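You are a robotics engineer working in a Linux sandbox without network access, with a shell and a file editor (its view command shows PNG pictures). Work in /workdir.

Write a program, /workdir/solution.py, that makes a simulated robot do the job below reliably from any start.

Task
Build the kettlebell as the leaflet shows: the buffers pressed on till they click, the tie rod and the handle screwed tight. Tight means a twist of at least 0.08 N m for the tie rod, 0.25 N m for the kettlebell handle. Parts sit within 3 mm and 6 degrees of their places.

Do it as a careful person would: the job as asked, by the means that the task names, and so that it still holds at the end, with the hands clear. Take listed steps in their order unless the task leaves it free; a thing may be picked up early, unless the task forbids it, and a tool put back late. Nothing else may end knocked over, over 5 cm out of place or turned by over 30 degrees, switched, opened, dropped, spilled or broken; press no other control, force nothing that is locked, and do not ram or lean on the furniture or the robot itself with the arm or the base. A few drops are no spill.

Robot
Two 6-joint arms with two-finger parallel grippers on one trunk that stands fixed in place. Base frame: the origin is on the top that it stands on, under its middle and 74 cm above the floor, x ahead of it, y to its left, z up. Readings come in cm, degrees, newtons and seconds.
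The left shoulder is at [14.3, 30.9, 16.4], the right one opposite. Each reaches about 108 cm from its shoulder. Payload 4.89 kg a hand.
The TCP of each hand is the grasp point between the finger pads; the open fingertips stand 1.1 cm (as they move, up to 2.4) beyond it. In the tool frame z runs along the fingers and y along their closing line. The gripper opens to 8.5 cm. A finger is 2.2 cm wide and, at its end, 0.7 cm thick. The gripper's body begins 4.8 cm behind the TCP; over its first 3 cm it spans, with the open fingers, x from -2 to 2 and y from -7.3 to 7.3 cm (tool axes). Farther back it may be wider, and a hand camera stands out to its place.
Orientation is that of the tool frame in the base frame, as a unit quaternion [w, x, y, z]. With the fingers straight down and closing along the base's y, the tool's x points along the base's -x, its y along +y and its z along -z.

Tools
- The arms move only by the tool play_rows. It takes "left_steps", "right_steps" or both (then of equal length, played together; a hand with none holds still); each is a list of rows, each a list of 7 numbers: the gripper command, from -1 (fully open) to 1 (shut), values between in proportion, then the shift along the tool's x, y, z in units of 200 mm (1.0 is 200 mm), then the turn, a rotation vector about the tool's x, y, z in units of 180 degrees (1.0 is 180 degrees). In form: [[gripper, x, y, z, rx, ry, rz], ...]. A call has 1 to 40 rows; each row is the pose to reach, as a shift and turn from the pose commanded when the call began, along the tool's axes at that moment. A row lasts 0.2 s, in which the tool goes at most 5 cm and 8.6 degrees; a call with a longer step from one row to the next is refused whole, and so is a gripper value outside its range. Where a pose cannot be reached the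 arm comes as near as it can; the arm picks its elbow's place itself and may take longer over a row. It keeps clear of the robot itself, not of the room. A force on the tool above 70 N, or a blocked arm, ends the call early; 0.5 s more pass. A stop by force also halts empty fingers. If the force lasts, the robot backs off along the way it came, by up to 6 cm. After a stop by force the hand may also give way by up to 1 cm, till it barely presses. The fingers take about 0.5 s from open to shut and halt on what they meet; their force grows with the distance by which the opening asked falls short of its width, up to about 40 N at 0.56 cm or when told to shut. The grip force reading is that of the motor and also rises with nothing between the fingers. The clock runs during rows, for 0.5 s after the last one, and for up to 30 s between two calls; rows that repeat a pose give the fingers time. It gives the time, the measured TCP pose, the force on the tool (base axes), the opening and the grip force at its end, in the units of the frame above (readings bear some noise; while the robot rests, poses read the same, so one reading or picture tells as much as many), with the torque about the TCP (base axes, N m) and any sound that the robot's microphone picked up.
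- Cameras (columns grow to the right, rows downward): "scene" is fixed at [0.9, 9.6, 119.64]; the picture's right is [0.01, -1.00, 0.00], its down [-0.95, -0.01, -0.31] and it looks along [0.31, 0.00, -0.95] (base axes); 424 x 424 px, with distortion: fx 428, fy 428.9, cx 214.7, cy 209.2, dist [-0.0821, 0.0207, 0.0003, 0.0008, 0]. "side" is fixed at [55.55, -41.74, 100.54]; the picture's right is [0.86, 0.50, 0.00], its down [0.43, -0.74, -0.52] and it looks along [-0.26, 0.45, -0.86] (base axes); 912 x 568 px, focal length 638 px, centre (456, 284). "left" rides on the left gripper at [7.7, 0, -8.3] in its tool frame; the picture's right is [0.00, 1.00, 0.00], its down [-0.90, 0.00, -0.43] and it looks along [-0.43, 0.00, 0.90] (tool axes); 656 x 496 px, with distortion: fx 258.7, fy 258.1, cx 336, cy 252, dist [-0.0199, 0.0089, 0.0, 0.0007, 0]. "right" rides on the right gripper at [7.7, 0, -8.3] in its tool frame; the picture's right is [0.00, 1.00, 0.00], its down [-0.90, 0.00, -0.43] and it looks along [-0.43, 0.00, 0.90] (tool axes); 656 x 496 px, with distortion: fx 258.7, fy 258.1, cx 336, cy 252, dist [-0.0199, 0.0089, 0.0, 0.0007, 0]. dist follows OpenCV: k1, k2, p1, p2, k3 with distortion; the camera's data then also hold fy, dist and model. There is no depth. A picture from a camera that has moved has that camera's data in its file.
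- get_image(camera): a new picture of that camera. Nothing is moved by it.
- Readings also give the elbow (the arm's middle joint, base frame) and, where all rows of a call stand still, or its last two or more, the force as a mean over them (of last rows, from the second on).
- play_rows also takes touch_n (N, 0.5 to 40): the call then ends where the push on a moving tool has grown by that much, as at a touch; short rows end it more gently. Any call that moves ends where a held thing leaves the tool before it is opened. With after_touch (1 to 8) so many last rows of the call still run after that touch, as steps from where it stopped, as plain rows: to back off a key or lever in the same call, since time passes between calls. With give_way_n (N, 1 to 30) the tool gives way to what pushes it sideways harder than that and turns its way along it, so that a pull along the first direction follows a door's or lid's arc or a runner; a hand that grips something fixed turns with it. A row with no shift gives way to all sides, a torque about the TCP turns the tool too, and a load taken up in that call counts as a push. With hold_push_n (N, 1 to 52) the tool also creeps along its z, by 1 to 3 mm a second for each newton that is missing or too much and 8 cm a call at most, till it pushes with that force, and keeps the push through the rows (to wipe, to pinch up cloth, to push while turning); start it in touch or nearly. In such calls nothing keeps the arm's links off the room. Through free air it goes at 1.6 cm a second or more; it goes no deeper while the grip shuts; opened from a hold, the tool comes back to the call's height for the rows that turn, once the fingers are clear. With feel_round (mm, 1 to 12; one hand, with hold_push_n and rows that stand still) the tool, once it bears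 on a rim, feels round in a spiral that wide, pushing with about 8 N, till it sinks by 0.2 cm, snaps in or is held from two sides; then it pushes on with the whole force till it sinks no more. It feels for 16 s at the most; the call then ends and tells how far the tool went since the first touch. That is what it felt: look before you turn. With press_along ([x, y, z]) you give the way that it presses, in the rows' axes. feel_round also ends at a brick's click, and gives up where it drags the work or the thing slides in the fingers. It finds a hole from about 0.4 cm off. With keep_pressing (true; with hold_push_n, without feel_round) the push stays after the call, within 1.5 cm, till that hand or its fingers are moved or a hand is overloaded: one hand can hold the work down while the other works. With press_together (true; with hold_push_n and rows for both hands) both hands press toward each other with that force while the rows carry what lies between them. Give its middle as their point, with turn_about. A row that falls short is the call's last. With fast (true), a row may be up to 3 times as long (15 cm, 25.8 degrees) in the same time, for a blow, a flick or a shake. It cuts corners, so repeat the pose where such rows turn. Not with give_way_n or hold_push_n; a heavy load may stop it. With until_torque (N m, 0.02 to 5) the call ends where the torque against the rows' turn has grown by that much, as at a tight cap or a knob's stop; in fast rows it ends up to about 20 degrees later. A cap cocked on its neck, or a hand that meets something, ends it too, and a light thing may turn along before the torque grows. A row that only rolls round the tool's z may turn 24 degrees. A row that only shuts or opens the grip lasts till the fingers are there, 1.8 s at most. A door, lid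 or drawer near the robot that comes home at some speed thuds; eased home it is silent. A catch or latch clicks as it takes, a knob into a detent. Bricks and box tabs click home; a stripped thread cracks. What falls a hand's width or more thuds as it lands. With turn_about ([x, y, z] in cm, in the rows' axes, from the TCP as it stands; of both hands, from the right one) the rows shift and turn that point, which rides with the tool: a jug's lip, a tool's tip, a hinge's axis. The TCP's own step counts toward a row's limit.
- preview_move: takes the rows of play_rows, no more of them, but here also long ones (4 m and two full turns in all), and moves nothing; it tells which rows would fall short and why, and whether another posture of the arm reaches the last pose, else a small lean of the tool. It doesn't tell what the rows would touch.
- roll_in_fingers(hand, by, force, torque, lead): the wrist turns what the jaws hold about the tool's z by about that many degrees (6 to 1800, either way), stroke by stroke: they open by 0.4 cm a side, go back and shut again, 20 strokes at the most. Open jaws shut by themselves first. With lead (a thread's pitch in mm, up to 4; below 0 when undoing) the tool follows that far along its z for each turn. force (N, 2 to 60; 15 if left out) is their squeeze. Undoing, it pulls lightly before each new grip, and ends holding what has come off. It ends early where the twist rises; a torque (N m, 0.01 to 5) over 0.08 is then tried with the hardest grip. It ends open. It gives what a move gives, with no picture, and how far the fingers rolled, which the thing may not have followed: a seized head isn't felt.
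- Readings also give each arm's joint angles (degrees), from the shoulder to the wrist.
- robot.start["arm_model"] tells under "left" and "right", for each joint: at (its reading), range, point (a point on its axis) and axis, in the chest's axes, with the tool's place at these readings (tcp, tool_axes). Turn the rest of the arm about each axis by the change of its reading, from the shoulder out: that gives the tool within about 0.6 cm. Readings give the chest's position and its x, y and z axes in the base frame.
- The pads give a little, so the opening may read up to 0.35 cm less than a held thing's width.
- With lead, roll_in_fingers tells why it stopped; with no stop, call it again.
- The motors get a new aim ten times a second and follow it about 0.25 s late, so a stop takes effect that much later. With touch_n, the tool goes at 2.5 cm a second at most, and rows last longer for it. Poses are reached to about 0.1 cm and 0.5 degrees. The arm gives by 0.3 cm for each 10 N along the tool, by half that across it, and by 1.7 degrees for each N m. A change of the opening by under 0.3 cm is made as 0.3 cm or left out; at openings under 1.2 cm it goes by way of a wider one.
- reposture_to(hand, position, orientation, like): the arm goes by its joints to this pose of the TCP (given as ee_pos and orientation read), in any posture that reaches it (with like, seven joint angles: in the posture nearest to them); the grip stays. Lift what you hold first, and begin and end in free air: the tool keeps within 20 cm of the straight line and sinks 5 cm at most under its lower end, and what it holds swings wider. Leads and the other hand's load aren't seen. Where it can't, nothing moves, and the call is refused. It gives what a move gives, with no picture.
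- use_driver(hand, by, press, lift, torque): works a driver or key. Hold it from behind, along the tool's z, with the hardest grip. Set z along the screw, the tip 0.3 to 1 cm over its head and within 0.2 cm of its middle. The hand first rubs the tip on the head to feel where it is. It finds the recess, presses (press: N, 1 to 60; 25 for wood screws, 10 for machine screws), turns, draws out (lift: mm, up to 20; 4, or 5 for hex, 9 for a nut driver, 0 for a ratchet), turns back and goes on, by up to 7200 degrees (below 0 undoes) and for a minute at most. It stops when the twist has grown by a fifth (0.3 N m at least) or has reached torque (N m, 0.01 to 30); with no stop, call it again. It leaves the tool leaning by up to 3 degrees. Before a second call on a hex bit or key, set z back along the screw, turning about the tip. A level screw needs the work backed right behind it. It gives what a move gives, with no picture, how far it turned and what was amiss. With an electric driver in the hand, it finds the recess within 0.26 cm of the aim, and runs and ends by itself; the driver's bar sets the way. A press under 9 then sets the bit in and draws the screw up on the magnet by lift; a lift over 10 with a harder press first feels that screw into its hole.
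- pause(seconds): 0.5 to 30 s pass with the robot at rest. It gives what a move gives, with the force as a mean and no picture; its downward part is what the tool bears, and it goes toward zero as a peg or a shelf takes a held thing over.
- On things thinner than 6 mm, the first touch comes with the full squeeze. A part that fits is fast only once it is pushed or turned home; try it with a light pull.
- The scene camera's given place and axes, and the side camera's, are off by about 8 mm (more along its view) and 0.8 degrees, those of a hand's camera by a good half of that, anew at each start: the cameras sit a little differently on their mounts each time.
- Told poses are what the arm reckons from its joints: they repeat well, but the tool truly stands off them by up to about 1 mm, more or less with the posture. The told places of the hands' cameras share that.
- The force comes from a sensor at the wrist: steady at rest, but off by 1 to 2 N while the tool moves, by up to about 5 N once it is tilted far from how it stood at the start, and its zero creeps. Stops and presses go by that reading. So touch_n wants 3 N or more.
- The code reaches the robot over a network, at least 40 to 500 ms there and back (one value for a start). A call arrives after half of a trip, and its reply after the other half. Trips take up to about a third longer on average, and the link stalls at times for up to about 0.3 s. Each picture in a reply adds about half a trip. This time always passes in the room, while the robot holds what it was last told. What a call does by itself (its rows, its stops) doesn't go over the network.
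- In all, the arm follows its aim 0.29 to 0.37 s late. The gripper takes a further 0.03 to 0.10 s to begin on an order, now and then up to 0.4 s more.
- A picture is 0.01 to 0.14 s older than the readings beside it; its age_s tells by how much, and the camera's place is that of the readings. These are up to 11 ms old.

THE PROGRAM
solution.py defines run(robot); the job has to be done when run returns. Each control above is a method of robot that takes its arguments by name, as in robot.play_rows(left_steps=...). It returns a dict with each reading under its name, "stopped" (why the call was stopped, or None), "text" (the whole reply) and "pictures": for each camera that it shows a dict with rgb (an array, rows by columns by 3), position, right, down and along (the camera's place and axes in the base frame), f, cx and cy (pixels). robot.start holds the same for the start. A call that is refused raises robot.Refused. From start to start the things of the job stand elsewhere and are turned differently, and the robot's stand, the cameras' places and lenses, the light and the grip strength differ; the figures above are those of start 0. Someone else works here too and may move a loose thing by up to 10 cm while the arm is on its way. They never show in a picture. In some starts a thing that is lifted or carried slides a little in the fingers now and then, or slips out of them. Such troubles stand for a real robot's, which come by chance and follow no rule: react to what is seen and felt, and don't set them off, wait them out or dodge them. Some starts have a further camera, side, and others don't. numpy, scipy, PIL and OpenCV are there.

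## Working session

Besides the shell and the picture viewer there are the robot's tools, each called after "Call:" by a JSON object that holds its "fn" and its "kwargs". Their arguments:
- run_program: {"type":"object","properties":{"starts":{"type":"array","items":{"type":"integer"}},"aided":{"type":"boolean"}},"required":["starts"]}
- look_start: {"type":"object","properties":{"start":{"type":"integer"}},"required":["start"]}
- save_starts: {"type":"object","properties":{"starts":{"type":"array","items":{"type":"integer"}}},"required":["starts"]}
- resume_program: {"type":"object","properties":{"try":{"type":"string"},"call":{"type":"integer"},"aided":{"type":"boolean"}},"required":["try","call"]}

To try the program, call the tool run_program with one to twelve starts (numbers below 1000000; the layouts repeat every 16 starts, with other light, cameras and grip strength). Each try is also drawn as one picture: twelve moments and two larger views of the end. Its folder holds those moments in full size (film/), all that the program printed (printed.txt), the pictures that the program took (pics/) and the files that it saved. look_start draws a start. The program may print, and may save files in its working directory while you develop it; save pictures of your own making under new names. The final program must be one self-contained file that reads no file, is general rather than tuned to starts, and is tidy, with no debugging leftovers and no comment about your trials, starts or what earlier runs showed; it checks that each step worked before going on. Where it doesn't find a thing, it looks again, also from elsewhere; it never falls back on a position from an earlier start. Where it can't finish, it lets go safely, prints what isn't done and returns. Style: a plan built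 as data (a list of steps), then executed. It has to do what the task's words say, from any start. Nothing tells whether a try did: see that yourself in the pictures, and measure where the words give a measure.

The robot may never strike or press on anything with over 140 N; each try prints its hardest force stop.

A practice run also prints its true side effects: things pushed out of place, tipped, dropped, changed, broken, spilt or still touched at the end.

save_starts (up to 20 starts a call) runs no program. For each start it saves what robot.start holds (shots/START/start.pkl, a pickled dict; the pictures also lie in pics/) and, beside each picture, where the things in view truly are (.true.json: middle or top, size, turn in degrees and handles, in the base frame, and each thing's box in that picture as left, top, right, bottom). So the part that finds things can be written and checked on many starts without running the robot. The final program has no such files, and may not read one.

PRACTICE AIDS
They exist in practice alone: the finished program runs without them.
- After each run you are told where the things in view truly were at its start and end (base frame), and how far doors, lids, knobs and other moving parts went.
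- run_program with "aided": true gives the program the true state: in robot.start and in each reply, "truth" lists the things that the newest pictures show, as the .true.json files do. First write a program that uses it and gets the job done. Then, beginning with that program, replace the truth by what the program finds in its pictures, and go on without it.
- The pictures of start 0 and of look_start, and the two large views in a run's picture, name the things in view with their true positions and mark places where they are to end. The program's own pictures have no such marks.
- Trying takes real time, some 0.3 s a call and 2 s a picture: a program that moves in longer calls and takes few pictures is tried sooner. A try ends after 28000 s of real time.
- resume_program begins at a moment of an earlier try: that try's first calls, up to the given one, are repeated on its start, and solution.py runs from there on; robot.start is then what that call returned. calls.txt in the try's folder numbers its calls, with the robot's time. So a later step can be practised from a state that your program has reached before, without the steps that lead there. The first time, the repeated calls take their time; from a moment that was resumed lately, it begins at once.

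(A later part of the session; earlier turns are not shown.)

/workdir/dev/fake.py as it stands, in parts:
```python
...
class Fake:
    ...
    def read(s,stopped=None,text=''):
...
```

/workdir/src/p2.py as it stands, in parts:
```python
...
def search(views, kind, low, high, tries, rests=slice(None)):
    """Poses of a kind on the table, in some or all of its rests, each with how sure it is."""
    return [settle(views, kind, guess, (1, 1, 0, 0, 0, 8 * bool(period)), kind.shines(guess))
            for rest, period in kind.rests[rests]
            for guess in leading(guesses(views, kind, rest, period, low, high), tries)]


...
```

```bash
cd /workdir && cat runs/*/log.txt | grep -o "heard: [^']*" | sort | uniq -c; echo; grep -c "press .* 54" runs/*/log.txt | grep -v ":0"; echo; python3 - <<'E'
import re,glob
rows=[]
for f in sorted(glob.glob('runs/02[0-9]_*/log.txt')):
    L=open(f).read().split('\n')
    for i,l in enumerate(L):
        if 'heard: snap' in l or 'snap' in l and 'heard' in l:
            nx=L[i+1]
            g=lambda s:(re.search(r'F\[(.*?)\]',s), re.search(r'T\[(.*?)\]',s), re.search(r'\[\s*[-\d.]+\s+[-\d.]+\s+([-\d.]+)\s*\] y',s))
            a=g(l); b=g(nx)
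            if not all(b): print('other',f,l[:150]); continue
            F=[float(x) for x in a[0].group(1).split()]; T=[float(x) for x in a[1].group(1).split()]
            F2=[float(x) for x in b[0].group(1).split()]
            rows.append((f[5:16],F[2],(F[0]**2+F[1]**2)**.5,(T[0]**2+T[1]**2)**.5,F2[2],float(b[2].group(1))-float(a[2].group(1)),'pop' in nx))
import numpy as np
A=np.array([r[1:] for r in rows],float)
print(len(A)); 
for q in (0,5,25,50,75,95,100): print(q,np.percentile(A,q,axis=0).round(2))
for r in rows:
    if r[0] in('026_start17','026_start18') or r[1]>30: print(r[0],*['%.2f'%x for x in r[1:]])
E
```

```text
      3 heard: pop
    129 heard: snap
      1 heard: snap | stopped in row 2 (right hand): it sank and bears again, or is held from two sides; the commanded pose is now the measured one
     13 heard: thud

runs/023_start2/log.txt:1
runs/025_start28/log.txt:1
runs/025_start29/log.txt:2
runs/026_start18/log.txt:3
runs/026_start25/log.txt:1
runs/026_start30/log.txt:1

other runs/026_start23/log.txt   #279 t478 R 2r {'hold_push_n': 8, 'feel_round': 4} [23.96 -3.88 12.  ] y65.3 l0.3 w2.36 F[ 0.5 -0.8  0.2] T[0.03 0.05 0.03] stopped in row 2 (right 
other runs/026_start23/log.txt      TEXT right joints allow a turn about the tool's z of: [190.0, -150.0] | the right tool went since the first touch: [-0.01, -0.05, -0.06] | heard:
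107
0 [ 1.31e+01  8.60e-01  1.00e-02 -6.40e+00 -4.00e-02  0.00e+00]
5 [ 1.563e+01  2.100e+00  3.000e-02 -5.470e+00 -1.000e-02  0.000e+00]
25 [20.65  4.32  0.12 -2.1   0.    0.  ]
50 [2.21e+01 4.87e+00 1.80e-01 2.10e+00 1.00e-02 0.00e+00]
75 [24.7   5.63  0.24  4.9   0.03  0.  ]
95 [30.38  6.78  0.34  5.9   0.34  0.  ]
100 [36.1  13.17  0.5   7.7   0.41  1.  ]
022_start1/ 30.50 6.91 0.28 -0.20 0.10 0.00
026_start17 19.10 4.87 0.10 -5.10 0.02 0.00
026_start17 30.80 5.54 0.50 -1.60 0.38 1.00
026_start17 20.10 4.84 0.06 4.50 0.02 0.00
026_start17 32.30 8.41 0.30 2.10 0.09 1.00
026_start17 22.40 5.87 0.18 -2.80 0.01 0.00
026_start17 25.20 5.66 0.16 -6.10 -0.01 0.00
026_start18 31.20 5.31 0.27 1.10 0.12 0.00
026_start18 22.70 2.34 0.27 5.20 0.03 0.00
026_start18 29.10 6.58 0.28 -0.40 0.08 0.00
026_start18 32.80 6.61 0.23 0.40 0.13 0.00
026_start18 36.10 12.16 0.36 0.50 0.10 1.00
026_start18 21.70 8.51 0.40 4.70 0.01 0.00
026_start30 30.10 5.58 0.27 0.60 0.04 0.00
```

```bash
cd /workdir && grep -n -B9 -A12 "press .* 54" runs/026_start18/log.txt | cut -c1-190 | head -90; grep -n -B12 -A6 "heard: pop" runs/026_start18/log.txt | cut -c1-190
```

```text
539-  #251 t437 R 3r  [38.11 -4.97 11.72] y117.3 l0.5 w2.37 F[-4.  -2.1 22.7] T[-0.14 -0.04  0.02]  
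540-  #252 t438 R 2r  [38.14 -4.95 11.69] y117.5 l0.3 w2.37 F[-6.4 -3.9 31.2] T[-0.24  0.21  0.04]  
541-  #253 t439 R 2r  [38.11 -5.01 12.13] y117.5 l0.5 w2.37 F[-0.6  0.8  0.9] T[-0.12 -0.09 -0.01]  
542-> let_go right [4.1 0.  9.3]
543-  #254 t441 R 2r  [38.11 -5.01 12.14] y117.5 l0.5 w3.39 F[-0.6  0.6  0.9] T[-0.09 -0.08 -0.01]  
544-#255 t442 R 4r  [38.08 -5.02 19.14] y117.5 l0.5 w3.39 F[-0.8  0.9  0.7] T[-0.14 -0.12  0.  ]  
545-#256 t444 R 2r  [38.09 -5.02 19.13] y117.5 l0.5 w0.0 F[-0.8  1.   0.7] T[-0.15 -0.12  0.  ]  
546-#257 t445 R 3r  [38.1  -5.08 14.39] y117.4 l0.1 w0.0 F[0.  0.9 0.6] T[-0.13  0.    0.02]  
547-#258 t448 R 11r {'touch_n': 4} [38.21 -5.02 13.04] y117.4 l0.1 w0.0 F[-0.8  1.3  1.1] T[-0.17 -0.12  0.02] stopped in row 9 (right hand): the force on the tool changed by as muc 
548:> press right 54
549-  #259 t449 R 4r  [38.24 -4.99 13.01] y117.4 l0.3 w0.0 F[-4.3 -1.3 18.1] T[-0.21 -0.02  0.03]  
550-  #260 t451 R 3r  [38.22 -5.   12.99] y117.3 l0.3 w0.0 F[-3.1 -0.9 25.9] T[-0.19  0.05  0.  ]  
551-  #261 t452 R 3r  [38.22 -5.02 12.89] y117.3 l0.3 w0.0 F[-5.  -1.8 31.2] T[-0.27  0.03 -0.01]  ['heard: snap']
552-  #262 t453 R 2r  [38.2  -5.02 13.01] y117.3 l0.1 w0.0 F[-0.5  0.9  1.1] T[-0.13 -0.07  0.  ]  
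553-#263 t455 R 4r  [38.18 -5.02 20.01] y117.3 l0.1 w0.0 F[-1.3  0.2 -0.2] T[-0.03 -0.2   0.  ]  
554-===== press_buffer (1,) call 263
555-> bring buffer [2.05 3.55 9.3 ] [60, 240] f
556-  #264 t457 R 8r  [ 12.24 -13.78  13.73] y119.7 l0.2 w0.0 F[-0.4  0.8  0.5] T[-0.12 -0.06  0.02]  
557-  > take right buffer<[ 12.25 -13.71   0.  ] yaw 0.0 lean 0.0> rank 0 False
558-    #266 t459 R 2r  [ 12.25 -13.77  13.73] y119.7 l0.1 w4.48 F[0.  0.8 0.5] T[-0.12  0.    0.02]  
559-    > refind right buffer<[ 12.25 -13.71   0.  ] yaw 0.0 lean 0.0> rank 0
560-      #267 LOOK v61 right
--
669-  #308 t559 L 3r  [31.11 -4.87 11.76] y57.1 l0.3 w2.37 F[-4.2  8.1 34.5] T[0.22 0.07 0.  ]  
670-  #309 t560 L 2r  [31.14 -4.89 11.76] y57.1 l0.3 w2.37 F[-7.5  8.8 42.6] T[0.33 0.14 0.01]  
671-  #310 t561 L 2r  [31.08 -4.87 11.81] y57.1 l0.5 w2.37 F[0.2 1.  3.6] T[ 0.01 -0.07 -0.01]  
672-> let_go left [-2.05  3.55  9.3 ]
673-  #311 t563 L 2r  [31.09 -4.86 11.81] y57.1 l0.5 w3.39 F[-0.3 -0.2 -0.2] T[ 0.03 -0.05 -0.01]  
674-#312 t564 L 4r  [31.03 -4.83 18.69] y57.1 l0.5 w3.39 F[-0.5 -0.1 -0.8] T[ 0.02 -0.09 -0.02]  
675-#313 t566 L 2r  [31.03 -4.83 18.68] y57.1 l0.5 w0.0 F[-0.4 -0.4 -0.9] T[ 0.07 -0.06 -0.02]  
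676-#314 t567 L 2r  [31.14 -4.71 14.28] y56.6 l0.3 w0.0 F[-0.7 -0.3  0. ] T[ 0.05 -0.1   0.  ]  
677-#315 t569 L 11r {'touch_n': 4} [31.11 -4.7  13.08] y57.1 l0.3 w0.0 F[-0.3  0.   0.8] T[ 0.02 -0.06  0.  ] stopped in row 9 (left hand): the force on the tool changed by as much 
678:> press left 54
679-  #316 t571 L 4r  [31.12 -4.74 13.06] y57.1 l0.3 w0.0 F[-3.1  3.2 17.6] T[0.07 0.02 0.  ]  
680-  #317 t572 L 3r  [31.19 -4.77 13.06] y57.1 l0.3 w0.0 F[-4.2  4.1 24.8] T[0.15 0.03 0.  ]  
681-  #318 t573 L 3r  [31.18 -4.78 12.95] y57.1 l0.3 w0.0 F[-4.8  4.5 29.1] T[0.27 0.07 0.03]  ['heard: snap']
682-  #319 t575 L 2r  [31.15 -4.73 13.03] y57.1 l0.3 w0.0 F[-0.3 -0.5 -0.4] T[ 0.08 -0.05 -0.01]  
683-#320 t576 L 4r  [31.12 -4.73 20.04] y57.1 l0.3 w0.0 F[-0.4 -0.5 -0.5] T[ 0.07 -0.07 -0.01]  
684-===== press_buffer (3,) call 320
685-> bring buffer [-4.1  0.   9.3] [180, 360] f
686-  #321 t579 L 10r  [53.17 15.43 41.37] y89.0 l0.1 w0.0 F[-0.4 -0.4 -0.6] T[ 0.05 -0.07 -0.01]  
687-  #322 t584 R 18r  [ 52.23 -21.32  41.55] y70.9 l0.5 w3.39 F[-2.1  0.3  0.6] T[-0.04 -0.3   0.01]  
688-  #323 t588 R 19r  [14.17  5.83 13.59] y75.0 l0.1 w3.39 F[-0.7  1.4  1.2] T[-0.2  -0.11  0.03]  
689-  > take right buffer<[14.12  5.87  0.  ] yaw 0.0 lean 0.0> rank 0 False
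690-    #325 t590 R 2r  [14.17  5.83 13.59] y75.0 l0.2 w4.51 F[-1.1  1.3  1.4] T[-0.19 -0.16  0.02]  
--
741-  #343 t632 R 3r  [30.94 -8.66 11.75] y117.3 l2.6 w2.37 F[-4.8 -0.7 33.7] T[0.01 0.03 0.04]  
742-  #344 t633 R 2r  [30.94 -8.66 11.75] y117.3 l2.4 w2.37 F[-7.9 -2.9 43.7] T[0.08 0.16 0.04]  
743-  #345 t634 R 2r  [30.88 -8.73 11.77] y117.2 l2.7 w2.37 F[-0.2  1.7  1.6] T[-0.04 -0.2   0.02]  
744-> let_go right [-4.1  0.   9.3]
745-  #346 t636 R 2r  [30.89 -8.81 11.8 ] y117.2 l2.7 w3.36 F[-1.1  0.2  0. ] T[-0.04 -0.15  0.02]  
746-#347 t637 R 4r  [30.84 -8.75 18.77] y117.2 l2.7 w3.36 F[-1.8  0.2  0.3] T[-0.05 -0.26  0.01]  
747-#348 t638 R 2r  [30.84 -8.75 18.76] y117.2 l2.7 w0.0 F[-1.7  0.4  0. ] T[-0.08 -0.24  0.01]  
748-#349 t640 R 2r  [30.91 -8.75 14.32] y116.7 l0.2 w0.0 F[-1.5  0.1  0.8] T[-0.01 -0.23  0.03]  
749-#350 t642 R 11r {'touch_n': 4} [30.94 -8.73 13.04] y116.8 l0.2 w0.0 F[0.2 1.  1. ] T[-0.14  0.01  0.03] stopped in row 9 (right hand): the force on the tool changed by as muc 
750:> press right 54
751-  #351 t644 R 4r  [30.98 -8.74 13.01] y116.9 l0.1 w0.0 F[-3.2  0.9 18.2] T[-0.13  0.03  0.03]  
752-  #352 t645 R 3r  [30.99 -8.72 12.99] y116.9 l0.3 w0.0 F[-5.3 -0.3 26.1] T[-0.15  0.11  0.02]  
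753-  #353 t646 R 3r  [30.98 -8.7  12.88] y116.8 l0.1 w0.0 F[-6.3 -2.  32.8] T[-0.17  0.16  0.02]  ['heard: snap']
754-  #354 t648 R 2r  [30.9  -8.77 13.01] y116.8 l0.2 w0.0 F[-0.2  0.4  0.4] T[-0.07 -0.05  0.01]  
755-#355 t649 R 4r  [30.87 -8.79 19.98] y116.8 l0.2 w0.0 F[-1.3  0.3  0. ] T[-0.06 -0.2   0.  ]  
756-===== press_buffer (4,) call 355
757-> bring buffer [-2.05 -3.55  9.3 ] [240, 420] f
758-  #356 t652 R 6r  [ 20.25 -18.21  33.83] y112.6 l0.4 w0.0 F[-0.4  0.1  0.4] T[-0.01 -0.04  0.  ]  
759-  #357 t655 L 13r  [17.95 -0.59 13.94] y14.8 l29.7 w0.0 F[ 1.1  3.  -3.3] T[-0.39  0.36  0.23]  
760-  > take left buffer<[11.45 -2.41  0.  ] yaw 0.0 lean 0.0> rank 30 False
761-    #359 t656 L 2r  [17.96 -0.59 13.93] y14.8 l29.9 w4.48 F[ 1.   2.9 -3.3] T[-0.38  0.35  0.24]  
762-    > refind left buffer<[11.45 -2.41  0.  ] yaw 0.0 lean 0.0> rank 30
827-    adjust x[ 0.05  0.03  0.06 -0.03  0.19  0.  ] sup 0.28 n[24  9]
828-    =  buffer<[-0.01 -0.09  2.66] yaw -179.9 lean 179.8> (0.1s)
829-  #388 t707 L 2r  [ 34.44 -11.03  13.32] y-3.1 l0.4 w2.37 F[ 0.  -0.9 -0.1] T[ 0.14 -0.02  0.  ]  
830-  #389 t708 L 7r {'touch_n': 4} [ 34.44 -11.07  12.46] y-3.1 l0.4 w2.37 F[-0.4 -0.1 -0.2] T[ 0.02 -0.01 -0.01] stopped in row 4 (left hand): the force on the tool changed by as much 
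831-  #390 t726 L 2r {'hold_push_n': 8, 'feel_round': 4} [ 34.65 -11.17  12.11] y-3.1 l0.3 w2.32 F[-2.1  2.   7. ] T[ 0.1   0.04 -0.02]  
832-     TEXT left joints allow a turn about the tool's z of: [220.0, -130.0] | the left tool went since the first touch: [0.22, -0.12, -0.35]
833-  =  height 0.15 (0.2s)
834-> press left 28
835-  #391 t727 L 4r  [ 34.64 -11.27  12.05] y-3.1 l0.3 w2.32 F[-3.8  3.6 20.8] T[ 0.17  0.02 -0.03]  
836-  #392 t729 L 3r  [ 34.68 -11.25  11.87] y-3.1 l0.3 w2.32 F[-3.9  3.3 24.2] T[0.17 0.   0.  ]  
837-  #393 t730 L 3r  [ 34.61 -11.25  11.84] y-3.2 l0.1 w2.32 F[-5.1  5.3 29.8] T[ 0.23  0.02 -0.03]  
838-  #394 t731 L 2r  [ 34.59 -11.19  11.76] y-3.2 l0.2 w2.32 F[-8.6  8.6 36.1] T[ 0.33  0.15 -0.04]  ['heard: snap']
839:  #395 t732 L 2r  [ 34.63 -11.19  11.86] y-3.1 l0.4 w2.32 F[-1.3 -0.3  0.5] T[0.11 0.02 0.  ]  ['heard: pop']
840-> let_go left [-2.05 -3.55  9.3 ]
841-  #396 t734 L 2r  [ 34.63 -11.19  11.86] y-3.1 l0.4 w3.39 F[-0.2 -0.6 -0.4] T[ 0.08 -0.05  0.  ]  
842-#397 t735 L 4r  [ 34.61 -11.24  18.83] y-3.1 l0.3 w3.39 F[-0.1 -0.4 -0.6] T[ 0.07 -0.03 -0.01]  
843-===== press_buffer (5,) call 397
844-> bring buffer [ 2.05 -3.55  9.3 ] [300, 480] f
845-  #398 t739 L 7r  [33.42 -4.49 41.23] y0.5 l0.4 w3.39 F[-0.2 -0.5 -0.6] T[ 0.08 -0.04 -0.01]  
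```

```bash
cd /workdir && cat src/p2.py
```

```text
# ---------------------------------------------------------------- the parts
# An outline maps places of an eye (..., 1, 3) to points on a part's contours,
# their tangents, and whether they face the eye; all in the part's own frame.

SEAT_RING = 4.1
SEATS = SEAT_RING * heading(np.arange(0, 360, 60))


def edge(points, tangents, face, wall, graze=0.07):
    """A sharp edge between a face and a wall; left out where the wall shows as a mere sliver."""
    def outline(eye):
        ray = unit(eye - points)
        to_face, to_wall = dot(ray, face), dot(ray, wall)
        return points + 0 * ray, tangents + 0 * ray, (to_face * to_wall < 0) | (to_wall > graze)
    return outline


def rim(radius, z, face=1, wall=1, count=None, graze=0.07):
    """The edge of a face that looks up (1) or down (-1), at an outer (1) or inner (-1) wall."""
    out = heading(np.linspace(0, 360, count or round(14 + 7 * radius), endpoint=False))
    return edge(radius * out + z * Z, np.cross(Z, out), face * Z, wall * out, graze)


def hexagon(radius, z, face=1, wall=1):
    """The same for the rounded hexagon that runs at this distance round the six seats."""
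    angles, shares = [-15, 0, 15] + [30] * 7, np.r_[0, 0, 0, np.linspace(0, 1, 7)][:, None]
    out = np.vstack([heading(np.add(angles, 60 * k)) for k in range(6)])
    spine = np.vstack([SEATS[k - 1] + shares * (SEATS[k] - SEATS[k - 1]) for k in (1, 2, 3, 4, 5, 0)])
    return edge(spine + radius * out + z * Z, np.cross(Z, out), face * Z, wall * out)


def streak(a, b, count):
    """A straight line that shows from all sides."""
    return edge(np.linspace(a, b, count), unit(np.subtract(b, a)), Z, -Z)


def bar(points, radius):
    """Both silhouettes of a round bar along these points."""
    tangents = np.tile(unit(np.gradient(points, axis=0)), (2, 1))
    sides = np.repeat([[1], [-1]], len(points), axis=0)
    points = np.tile(points, (2, 1))

    def outline(eye):
        ray = eye - points
        ray = ray - tangents * dot(ray, tangents)[..., None]
        sine = (radius / length(ray)[..., None]).clip(max=1)
        out = sine * unit(ray) + sides * np.sqrt(1 - sine ** 2) * np.cross(tangents, unit(ray))
        return points + radius * out, tangents + 0 * ray, sine[..., 0] < 0.8
    return outline


def barrel(radius, low, high, count):
    return bar(np.linspace(low * Z, high * Z, count), radius)


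def dome(radius, centre, low, high):
    """The silhouette of a ball, between two heights."""
    cosines, sines, _ = heading(np.arange(0, 360, 4)).T[..., None]

    def outline(eye):
        ray = eye - centre * Z
        sine = (radius / length(ray)[..., None]).clip(max=1)
        u = unit(np.cross(ray, X))
        v = np.cross(unit(ray), u)
        out = sine * unit(ray) + np.sqrt(1 - sine ** 2) * (cosines * u + sines * v)
        points = centre * Z + radius * out
        return points, cosines * v - sines * u, (points[..., 2] > low) & (points[..., 2] < high)
    return outline


def screened(z, clear, inner):
    """What shows of an outline past the plane at height z. The test `clear` is given the eye's
    height over that plane and the radius at which each line of sight crosses it."""
    def outline(eye):
        points, tangents, seen = inner(eye)
        crossing = points + (eye - points) * (z - points[..., 2:]) / (eye[..., 2:] - points[..., 2:])
        return points, tangents, seen & clear(eye[..., 2] - z, length(crossing[..., :2]))
    return outline


def moved(inner, by):
    def outline(eye):
        points, tangents, seen = inner(eye - by)
        return points + by, tangents, seen
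    return outline


def joined(*outlines):
    def outline(eye):
        points, tangents, seen = zip(*(part(eye) for part in outlines))
        return np.concatenate(points, -2), np.concatenate(tangents, -2), np.concatenate(seen, -1)
    return outline


def handle_loop(count):
    """The middle line of the handle's bar, a trapezium with round corners, from boss to boss."""
    slant = 12.44
    corners = (((3.53, 0, 3.74), 2.06, -90, -slant), ((3.21, 0, 6.74), 3.01, -slant, 90))
    half = np.vstack([(2.6, 0, 1.68), *(centre + radius * heading(np.linspace(a, b, 12))[:, [0, 2, 1]]
                                        for centre, radius, a, b in corners)])
    line = np.vstack([half, half[::-1] * [-1, 1, 1]])
    run = np.r_[0, np.cumsum(length(np.diff(line, axis=0)))]
    return np.transpose([np.interp(np.linspace(0, run[-1], count), run, c) for c in line.T])


def red(r, g, b, white):
    return r > 1.6 * np.maximum(g, b) + 5


def yellow(r, g, b, white):
    return (g > 1.3 * b + 3) & (r > 0.95 * g) & (r < 1.5 * g)


def blue(r, g, b, white):
    return (b > 1.7 * r + 5) & (b > 1.3 * g)


def dark(r, g, b, white):
    return np.maximum(r, b) < 0.55 * white


def any_colour(r, g, b, white):
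    return g >= 0


def grey(r, g, b, white):
    return (np.abs(r - b) < 0.25 * g) & (g > 0.25 * white)


@dataclass(eq=False)
class Kind:
    name: str
    outline: object
    tint: object          # tells the pixels that have its colour
    core: np.ndarray      # points inside it
    body: np.ndarray      # balls that cover it
    radius: float         # it stays within this of its z axis
    rests: tuple          # how it can rest, best first, each with the turn that brings it round
    telltale: object = None   # the outline that tells its two ends apart
    sheen: object = None      # lines across which its brightness changes, which show best when it lies

    @property
    def middle(self):
        return self.core.mean(axis=0)

    @property
    def flip(self):
        """The move that swaps its ends."""
        return Pose(2 * self.middle, about(0, 180))

    def shines(self, pose):
        return self.sheen is not None and 45 < pose.lean < 135


@dataclass(eq=False)
class Thing:
    """A part; its pose is in the frame of the robot, the tool that holds it or the base it is in."""
    kind: Kind
    pose: Pose

    @property
    def middle(self):
        return self.pose @ self.kind.middle

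    @property
    def balls(self):
        return placed(self.kind.body, self.pose)


def placed(balls, pose):
    return np.c_[pose @ balls[:, :3], balls[:, 3]]


def lying(pitch, z):
    return Pose(z * Z, about(0, pitch))


def girdle(radius, z, size, count):
    return np.c_[radius * heading(np.arange(count) * 360 / count) + z * Z, np.full(count, size)]


HOLE = rim(1.77, 2.8, wall=-1, count=18)
TUBE_TOP = joined(rim(1.285, 5.6), rim(0.83, 5.6, wall=-1))
WEIGHT_TOP = joined(rim(1.68, 6.85), rim(0.57, 7.42, count=12))
BUFFER_TOP = rim(1.155, 1.14, count=30, graze=1)
BOWL = joined(rim(8.18, 6.6, graze=0.35), dome(8.18, 6.6, 1, 6.6), rim(7.66, 6.6, wall=-1))
SOCKET = screened(6.6, lambda over, radius: radius < 7.5,
                  joined(hexagon(2.17, 4.4, wall=-1), rim(0.5, 2.4, wall=-1)))
PIN = screened(6.85, lambda over, radius: (over > 0) | (radius > 1.8),
               joined(barrel(0.57, 7, 7.3, 3), rim(0.57, 7.42, count=16, graze=1)))
PIN_HOLE = screened(-2, lambda over, radius: over < 0, rim(0.62, 0, face=-1, wall=-1))
ROD_TIP = joined(barrel(0.475, 14.2, 15.7, 5), rim(0.35, 16.1, count=22))
BENCH = joined(streak((0, -118.5, 0), (-80, -118.5, 0), 30), streak((0, -118.5, 0), (0, 0, 0), 40),
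               streak((0, 0, 0), (-80, 0, 0), 30), streak((-80, -118.5, 0), (-80, 0, 0), 30),
               streak((-20.6, -80.8, 0), (-20.6, -39, 0), 20))

BASE = Kind(
    "base",
    joined(BOWL, SOCKET),
    dark, girdle(5.5, 5, 0, 8)[:, :3], np.vstack([girdle(7.45, 5.85, 0.95, 40), girdle(5.6, 3.4, 2, 16)]),
    8.2, ((Pose(), 60),))
CARRIER = Kind(
    "carrier",
    joined(hexagon(2.09, 2.8), hexagon(2.05, 0, face=-1), TUBE_TOP, *(moved(HOLE, seat) for seat in SEATS)),
    yellow, girdle(1.9, 2.5, 0, 6)[:, :3],
    np.vstack([girdle(4.6, 1.5, 1.9, 12), beads(((0, 0, 1.5), (0, 0, 4.5), 1.5))]), 6.2, ((Pose(), 60),))
WEIGHT = Kind(
    "weight",
    joined(WEIGHT_TOP, barrel(1.69, 0.6, 6.4, 9), rim(1.67, 0.03, face=-1)),
    grey, np.array([2 * Z, 4.88 * Z]), beads(((0, 0, 1.5), (0, 0, 5.8), 1.85)), 1.7,
    ((Pose(), 0), (lying(90, 1.69), 180)), PIN,
    joined(*(barrel(radius, 0.9, 6, 6) for radius in (0.3, 0.75, 1.2))))
BUFFER = Kind(
    "buffer",
    joined(BUFFER_TOP, rim(1.16, 0.05, face=-1, count=30, graze=1), barrel(1.19, 0.4, 0.8, 2)),
    red, np.array([0.59 * Z]), girdle(0.5, 0.6, 0.8, 5), 1.2,
    ((Pose(), 0), (lying(90, 1.19), 180)), PIN_HOLE)
ROD = Kind(
    "tie rod",
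    joined(barrel(0.75, 2.5, 12.3, 22), rim(0.75, 1.27, face=-1, count=30), ROD_TIP),
    yellow, np.array([5.5 * Z, 8.4 * Z]), beads(((0, 0, 0.9), (0, 0, 15.4), 0.85)), 0.75,
    ((Pose(), 0), (lying(90, 0.75), 180)), ROD_TIP)
SHELL = Kind(
    "shell",
    joined(dome(8.14, 0.74, 1.0, 8.0), rim(2.167, 9.85), rim(0.54, 9.85, wall=-1)),
    blue, girdle(4.5, 5, 0, 6)[:, :3],
    np.vstack([girdle(4.3, 3.2, 3.8, 8), [[0, 0, 5, 4], [0, 0, 8, 2.6]]]), 8.2, ((Pose(), 0),))
HANDLE = Kind(
    "handle",
    joined(bar(handle_loop(56), 1.277), barrel(2.03, 0.2, 0.4, 2), rim(2.03, 0, face=-1), rim(2.03, 2.96)),
    dark, handle_loop(12), np.vstack([np.c_[handle_loop(24), np.full(24, 1.4)], [0, 0, 1.5, 2.3]]), 8.1,
    ((lying(96.4, 2.4), 360), (Pose(), 180)))


# ---------------------------------------------------------------- seeing

def grain(image):
    """How sure an edge is near each pixel, as a vector at twice its normal's angle."""
    image = cv2.GaussianBlur(image, (0, 0), 0.7)
    gx, gy = (cv2.Sobel(image, -1, *order, scale=1 / 8) for order in ((1, 0), (0, 1)))
    xx, yy, xy = dot(gx, gx), dot(gy, gy), dot(gx, gy)
    return cv2.GaussianBlur(np.dstack([xx - yy, 2 * xy]) / (xx + yy + 4)[..., None], (0, 0), 1.3)


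class View:
    """A picture of a hand camera, with the tools' poses and a coarse depth map of what hides things."""
    CELL = 4

    def __init__(self, picture, hand, tools, mounts):
        self.hand, self.tools, self.mounts = hand, tools, mounts
        self.image = cv2.GaussianBlur(picture["rgb"].astype(np.float32), (0, 0), 0.6)
        self.grain = grain(self.image)
        self.focus = np.array([picture["f"], picture.get("fy", picture["f"])])
        self.centre = np.array([picture["cx"], picture["cy"]])
        self.lens = np.array(picture.get("dist", np.zeros(5)))
        self.size = np.array(self.image.shape[1::-1])
        self.white = np.percentile(self.image[::8, ::8, 1], 85)
        cells = np.mgrid[:self.size[1] // self.CELL + 1, :self.size[0] // self.CELL + 1][::-1]
        flat = ((np.dstack(cells) + 0.5) * self.CELL - self.centre) / self.focus
        self.rays = unit(np.dstack([flat, np.ones(flat.shape[:2])])).astype(np.float32)
        self.depth = np.full(flat.shape[:2], np.inf)

    def behind(self, balls):
        """The same view, with whatever lies behind these balls counted as hidden."""
        centres, radii = self.camera.inverse() @ balls[:, :3], balls[:, 3]
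        ahead = centres[:, 2] > np.maximum(radii, 0.5 * length(centres) - radii)
        along = self.rays @ centres[ahead].T.astype(np.float32)
        hit = along > np.sqrt(dot(centres, centres)[ahead] - radii[ahead] ** 2)
        view = copy.copy(self)
        view.depth = np.minimum(self.depth, np.where(hit, along, np.inf).min(axis=-1, initial=np.inf))
        return view

    def bare(self):
        """The same view, with nothing counted as hidden."""
        view = copy.copy(self)
        view.depth = np.full_like(self.depth, np.inf)
        return view

    @property
    def camera(self):
        return self.tools[self.hand] @ self.mounts[self.hand]

    def project(self, points):
        """Pixels of points in the camera's frame, and whether they are in plain view."""
        flat = (points[..., :2] / points[..., 2:].clip(1)).clip(-3, 3)
        x, y, square = flat[..., :1], flat[..., 1:], dot(flat, flat)[..., None]
        k1, k2, p1, p2, k3 = self.lens
        flat = flat * (1 + square * (k1 + square * (k2 + square * k3)) + 2 * p1 * y + 2 * p2 * x)
        pixels = (flat + square * [p2, p1]) * self.focus + self.centre
        inside = np.all((pixels > 4) & (pixels < self.size - 5), axis=-1) & (points[..., 2] > 1)
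        return pixels, inside & (self.pick(self.depth, pixels / self.CELL - 0.5) > length(points))

    @staticmethod
    def pick(image, pixels):
        column, row = np.moveaxis(np.rint(pixels).astype(int), -1, 0)
        return image[row.clip(0, image.shape[0] - 1), column.clip(0, image.shape[1] - 1)]

    def trace(self, outline, pose, camera=None):
        """Pixels, normals and visibility of an outline; the pose may have many places."""
        camera = camera or self.camera
        eye = ((camera.p - pose.p) @ pose.R)[..., None, :]
        points, tangents, seen = outline(eye)
        R = pose.R.T @ camera.R
        points, tangents = (points - eye) @ R, tangents @ R
        pixels, clear = self.project(points)
        along = tangents[..., :2] * points[..., 2:] - points[..., :2] * tangents[..., 2:]
        return pixels, unit(along)[..., ::-1] * [1, -1], seen & clear

    def tinted(self, tint):
        return tint(*np.moveaxis(self.image, -1, 0), self.white)

    def shows(self, tint, point):
        """Whether the picture has this colour at a point."""
        return tint(*self.pick(self.image, self.project(self.camera.inverse() @ point)[0]), self.white)

    def edges(self, pixels, normals, span):
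        """Offsets along the normals to the best edges within a span, and whether there is one."""
        offsets = np.arange(-span - 1.5, span + 1.6, 0.25)
        line = pixels[:, None] + offsets[:, None] * normals[:, None]
        side = normals[:, None, ::-1] * [1, -1]
        profile = sum(cv2.remap(self.image, (line + k * side).astype(np.float32), None, cv2.INTER_LINEAR,
                                borderMode=cv2.BORDER_REPLICATE) for k in (-1, 0, 1)) / 3
        slope = 4 * length(ndimage.gaussian_filter1d(profile, 2, axis=1, order=1))
        before, here, after = slope[:, 5:-7], slope[:, 6:-6], slope[:, 7:-5]
        merit = here * ((here > before) & (here >= after)) / (1 + (1.5 * offsets[6:-6] / span) ** 2)
        best = np.arange(len(pixels)), merit.argmax(axis=1)
        shift = (after - before)[best] / np.maximum((2 * here - before - after)[best], 1e-6) / 8
        return offsets[6:-6][best[1]] + shift.clip(-0.2, 0.2), (merit[best] > 0) & (here[best] > 2)


def nudged(pose, x):
    """A pose shifted by x[:3] and turned by x[3:], about its own origin."""
    return Pose(pose.p + x[:3], turn(x[3:6]) @ pose.R)


def adjust(views, trace, spread, spans):
    """Finds the numbers x, each 0 give or take its spread, for which trace(view, x) lies on
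    the pictures' edges. Also gives, for each view, the points seen and those on an edge."""
    spread = np.array(spread, float)
    x, steps = np.zeros(len(spread)), np.diag(spread)[spread > 0]
    for span in spans:
        misses, slopes, counts = [np.zeros(0)], [steps[:0, spread > 0]], []
        for view in views:
            pixels, normals, seen = trace(view, x)
            offsets, found = view.edges(pixels, normals, span)
            use = seen & found
            misses.append(offsets[use])
            slopes.append(np.transpose([1e3 * dot(trace(view, x + step / 1e3)[0] - pixels, normals)[use]
                                        for step in steps]))
            counts.append((seen.sum(), (use & (np.abs(offsets) < 0.8)).sum()))
        miss, slope = np.concatenate(misses), np.vstack(slopes)
        scaled, move = x[spread > 0] / spread[spread > 0], np.zeros(len(steps))
        for _ in range(10):
            weighted = slope.T / (0.3 + (span / 5) ** 2) / (1 + ((miss - slope @ move) * 5 / span) ** 2)
            move = np.linalg.solve(weighted @ slope + np.eye(len(steps)), weighted @ miss - scaled)
        x = x + move @ steps
    return x, np.reshape(counts, (-1, 2))


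def support(counts):
    """The share of an outline's points that lie on edges; few points count for less."""
    seen, matched = counts.sum(axis=0)
    return matched / (seen + 8)


def fit(views, outline, pose, spread, spans=(5, 3, 2, 1.5)):
    """The pose near a guess that puts an outline on the pictures' edges, and its support."""
    x, counts = adjust(views, lambda view, x: view.trace(outline, nudged(pose, x)), spread, spans)
    return nudged(pose, x), support(counts)


def right_way_round(views, kind, pose):
    """The pose as it is, or with the part's ends swapped where its telltale shows so."""
    def evidence(candidate):
        _, counts = adjust(views, lambda view, x: view.trace(kind.telltale, nudged(candidate, x)),
                           (0.05, 0.05, 0, 0, 0, 0), (2, 1.5))
        return counts[:, 1].sum() - 0.6 * counts[:, 0].sum()

    if kind.telltale is None or (pose.lean < 10 and kind is not BUFFER):
        return pose
    swapped = pose @ kind.flip
    return swapped if evidence(swapped) > evidence(pose) + 1 else pose


def top_is_smooth(view, pose):
    """Whether a weight that seems upright shows no pin, in a picture from close above."""
    area = np.vstack([radius * heading(np.arange(0, 360, 20)) + 7.2 * Z for radius in (0.3, 0.55, 0.8)])
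    pixels, _ = view.project(view.camera.inverse() @ (pose @ area))
    return length(view.pick(view.grain, pixels)).mean() < 0.2


def likeness(views, outline, middle, places, R):
    """How well an outline, at each of many places, runs along edges."""
    total, count = np.zeros((2, len(places)))
    for view in views:
        shown = np.flatnonzero(view.project(view.camera.inverse() @ (places + R @ middle))[1])
        for some in np.array_split(shown, len(shown) // 2000 + 1):
            pixels, normals, seen = view.trace(outline, Pose(places[some], R))
            nx, ny = np.moveaxis(normals, -1, 0)
            cosine, sine = np.moveaxis(view.pick(view.grain, pixels), -1, 0)
            total[some] += dot(cosine * (nx * nx - ny * ny) + sine * 2 * nx * ny, seen)
            count[some] += seen.sum(axis=-1)
    return total / (count + 20)


def table_grid(low, high, cell):
    return np.dstack(np.meshgrid(*map(np.arange, low, high, (cell, cell)), 0, indexing="ij"))


def settle(views, kind, guess, spread, thorough):
    """The best pose near a guess, and how sure that is; if thorough, from many starts round it."""
    starts = [0 * Z, *(0.7 * heading(np.arange(0, 360, 60))), *(1.3 * heading(np.arange(30, 390, 30)))]
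    best = guess, 0
    for start in starts if thorough else starts[:1]:
        pose, sure = fit(views, kind.outline, guess.shifted(start), spread)
        if kind.shines(pose):
            sheen = likeness(views, kind.sheen, kind.middle, pose.p[None], pose.R)[0]
            sure *= np.clip(2.2 * sheen, 0.7 if len(views) == 1 else 0, 1)   # one picture may miss it
        if sure > best[1] + 0.04:
            best = pose, sure
        if sure > (0.65 if kind.shines(pose) else 0.45) or best[1] < 0.12:
            break
    return best


def guesses(views, kind, rest, period, low, high):
    """Rough poses in which a kind may rest between two corners, each after its score.
    Its colour narrows down the places and turns; among these its outline decides."""
    cell, margin = 0.5, 20
    grid = table_grid(np.subtract(low, margin * cell), np.add(high, margin * cell), cell)
    grid = grid + (rest @ kind.middle) * Z
    hits, looks = np.zeros((2, *grid.shape[:2]))
    for view in views:
        pixels, seen = view.project(view.camera.inverse() @ grid)
        hits += seen & view.pick(view.tinted(kind.tint), pixels)
        looks += seen
    hull = hits / (looks + 0.1)
    if kind.tint is dark:
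        hull += 0.25 - ndimage.uniform_filter(hull, 61).clip(0.25)
    outline = joined(kind.outline, kind.sheen) if kind.shines(rest) else kind.outline
    places = grid[margin:-margin, margin:-margin]
    best, turns = np.zeros((2, *places.shape[:2]))
    for yaw in np.arange(0, max(period, 1), 7.5 if kind.radius > 2 or kind is ROD else 15):
        R = about(2, yaw) @ rest.R
        cells = np.rint((kind.core - kind.middle) @ R[:2].T / cell).astype(int) + margin
        gate = np.mean([hull[i:i + len(best), j:j + best.shape[1]] for i, j in cells], axis=0) > 0.7
        score = np.zeros(best.shape)
        score[gate] = likeness(views, outline, kind.middle, places[gate] - R @ kind.middle, R)
        turns[score > best], best = yaw, np.maximum(best, score)
    for peak in map(tuple, np.argwhere((best > 0.08) & (best == ndimage.maximum_filter(best, 7)))):
        R = about(2, turns[peak]) @ rest.R
        yield best[peak], Pose(places[peak] - R @ kind.middle, R)


def leading(scored, count):
    return [pose for _, pose in sorted(scored, key=lambda each: -each[0])[:count]]


def search(views, kind, low, high, tries, rests=slice(None)):
    """Poses of a kind on the table, in some or all of its rests, each with how sure it is."""
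    return [settle(views, kind, guess, (1, 1, 0, 0, 0, 8 * bool(period)), kind.shines(guess))
            for rest, period in kind.rests[rests]
            for guess in leading(guesses(views, kind, rest, period, low, high), tries)]


def search_aloft(views, kind, low, high, pitches, possible):
    """The same for a part that has fallen on other things, and so may be at any height and pitch."""
    kind, found = replace(kind, tint=any_colour) if kind is WEIGHT else kind, []
    for pitch in pitches:
        R, period = about(0, pitch), 360 if pitch % 90 else 180 if pitch else kind.rests[0][1]
        rests = [Pose(z * Z - R @ kind.middle, R) for z in np.arange(2, 12, 1.2 if pitch else 0.6)]
        scored = [each for rest in rests for each in guesses(views, kind, rest, period, low, high)]
        starts = []
        for guess in leading(scored, None):
            if possible(Thing(kind, guess)) and all(guess.gap(start)[0] > 1.5 for start in starts):
                starts.append(guess)
        found += [settle(views, kind, guess, (1, 1, 1, 10, 10, 8 * bool(period)), bool(pitch))
                  for guess in starts[:4]]
    return found


def bench_corner(views):
    places = table_grid((56, 46), (82, 80), 0.5).reshape(-1, 3)
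    score = likeness(views, BENCH, np.array([-40, -60, 0]), places, np.eye(3))
    return places[score.argmax(), :2] if score.max() > 0.25 else None


def calibrated(views, mount, outline, pose):
    """The mount of a camera, and the pose of an upright thing that it saw from many sides."""
    def trace(view, x):
        camera = view.tools[view.hand] @ nudged(mount, x[6:])
        return view.trace(outline, nudged(pose, x), camera=camera)

    spread = (1, 1, 0, 0, 0, 5, 0.5, 0.5, 0.5, 0.6, 0.6, 0.6)
    x, counts = adjust(views, trace, spread, (12, 8, 6, 4, 3, 2, 1.5, 1.5))
    return nudged(mount, x[6:]), nudged(pose, x), counts
```

```bash
cd /workdir && sed -n 280,312p src/p4.py; cat dev/ed.py; cat dev/dig.py; wc -l dev/fake.py dev/rnd.py dev/resume.py dev/x_*.py; cat dev/x_drop.py dev/x_cfg.py
```

```text
            if self.missing(kind):
                self.accept(clear, kind, search_aloft(clear, kind, low, high, pitches, self.has_room), 0.57)

    def survey(self):
        """Looks over the whole table, from more and more places while parts are missing."""
        views, self.loose, self.mover.floor = [], [], Mover.HIGH_FLOOR
        for hand in ("right", "left"):
            if hand not in self.held:
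                self.arms.jaws(hand, FULL_OPENING)
                views += self.looks(hand, [downward((x, y, 36), yaw) for x, y, yaw in SURVEY[hand]])
            if hand not in self.gauged:
                if not self.base and not self.find_base(views):
                    raise Setback("the base was not seen")
                self.gauge(hand)
            corner = bench_corner(views)
            if corner is not None:
                self.mover.room = Room(corner, 0)
        self.find_base(views, self.base.p[:2] - 13, self.base.p[:2] + 13)
        self.scan(views, rests=slice(1))
        self.scan(views, rests=slice(1, None))
        for point in map(np.array, SECOND_LOOKS):
            if self.lost():
                self.scan(self.looks_at(point), point - 16, point + 16)
        if self.lost():
            self.caution = max(0, self.caution - 0.04)
        self.mover.floor = CARRY_HEIGHT - 1

    def look_round(self, point):
        """Looks anew round a place where something is amiss, and then everywhere if need be."""
        low, high = point[:2] - 14, point[:2] + 14
        views = self.looks_at(point)
        if length((point - self.base.p)[:2]) < 10:
            self.find_base(views, low, high)
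def edit(f,*pairs):
    f='/workdir/'+f;s=open(f).read()
    for a,b in pairs:
        assert a in s,a
        s=s.replace(a,b)
    open(f,'w').write(s)
def swap(f,a,b,new):
    f='/workdir/'+f;s=open(f).read();i=s.index(a);j=s.index(b,i);open(f,'w').write(s[:i]+new+s[j:])
import sys,re,glob
for run in sys.argv[1:]:
  for d in sorted(glob.glob(f'/workdir/runs/{run}*')):
    L=open(d+'/log.txt').read().split('\n');print('##',d.split('/')[-1]);step='';fn=[];hs=[];cl=[];kind=''
    for i,l in enumerate(L):
        s=l.strip()
        if s.startswith('====='): step=' '.join(s.split()[1:-2]).replace(',)',')').replace(' ()','')
        m=re.match(r'=\s+height (\S+)',s)
        if m: hs.append(m[1])
        if 'snap' in s and s.startswith('#'):
            F=lambda x:re.search(r'F\[.*?(\S+)\s*\]',x)[1];cl.append(F(L[i-1]) if 'F[' in L[i-1] else '?')
        if s.startswith('#') and ('left the tool' in s or ('feel_round' in s and 'buffer' not in step) or 'blocked' in s or '70 N' in s or ('heard' in s and 'snap' not in s)): print('  ',step,re.sub(r' F\[.*T\[.*?\]','',s)[:150].replace('stopped in ','').replace('the held thing left the tool; the comman','LEFT'))
        if s.startswith('TEXT') and 'buffer' not in step and 'roll' not in L[i-1] and 'lead' not in L[i-1]: print('      ',s[5:260])
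        if s.startswith('!') and not L[i-1].strip().startswith('!') and 'left the tool' not in s: print('  ',step,s[:100],'| after',[re.match(r'#\d+',x.strip())[0] for x in L[:i] if x.strip().startswith('#')][-1])
        if s.startswith('> look_round') or s=='> survey' and step!='survey': print('     ',s[:60])
    print('   heights',' '.join(hs),'| before click',' '.join(cl),'| noway',sum('NoWay' in l for l in L),'| survey calls',next((l.split()[-1] for l in L if 'insert_carrier' in l),None))
  71 dev/fake.py
  27 dev/rnd.py
  20 dev/resume.py
   1 dev/x_cfg.py
  10 dev/x_drop.py
 129 total

# drop test: lets parts fall over the assembly and photographs the outcome
def _drop(job, kind, where, z):
    hand = job.fetch(kind)
    grip = job.held[hand].pose.inverse()
    job.mover.enter(job.mover.way(hand, [upright(job.base.p + where + z * Z, yaw) @ grip], 5, [BASE]) for yaw in range(0, 360, 30))
    job.arms.jaws(hand, 7); job.unhold(hand); job.robot.pause(seconds=2)
    job.arms.rise(hand, 8)
    job.looks_at(job.base.p)
PLAN = [("d", _drop, WEIGHT, np.array(w), 13) for w in _WHERE]
_WHERE=[(0,5,0),(-3,-3,0),(4,-4,0)]
```

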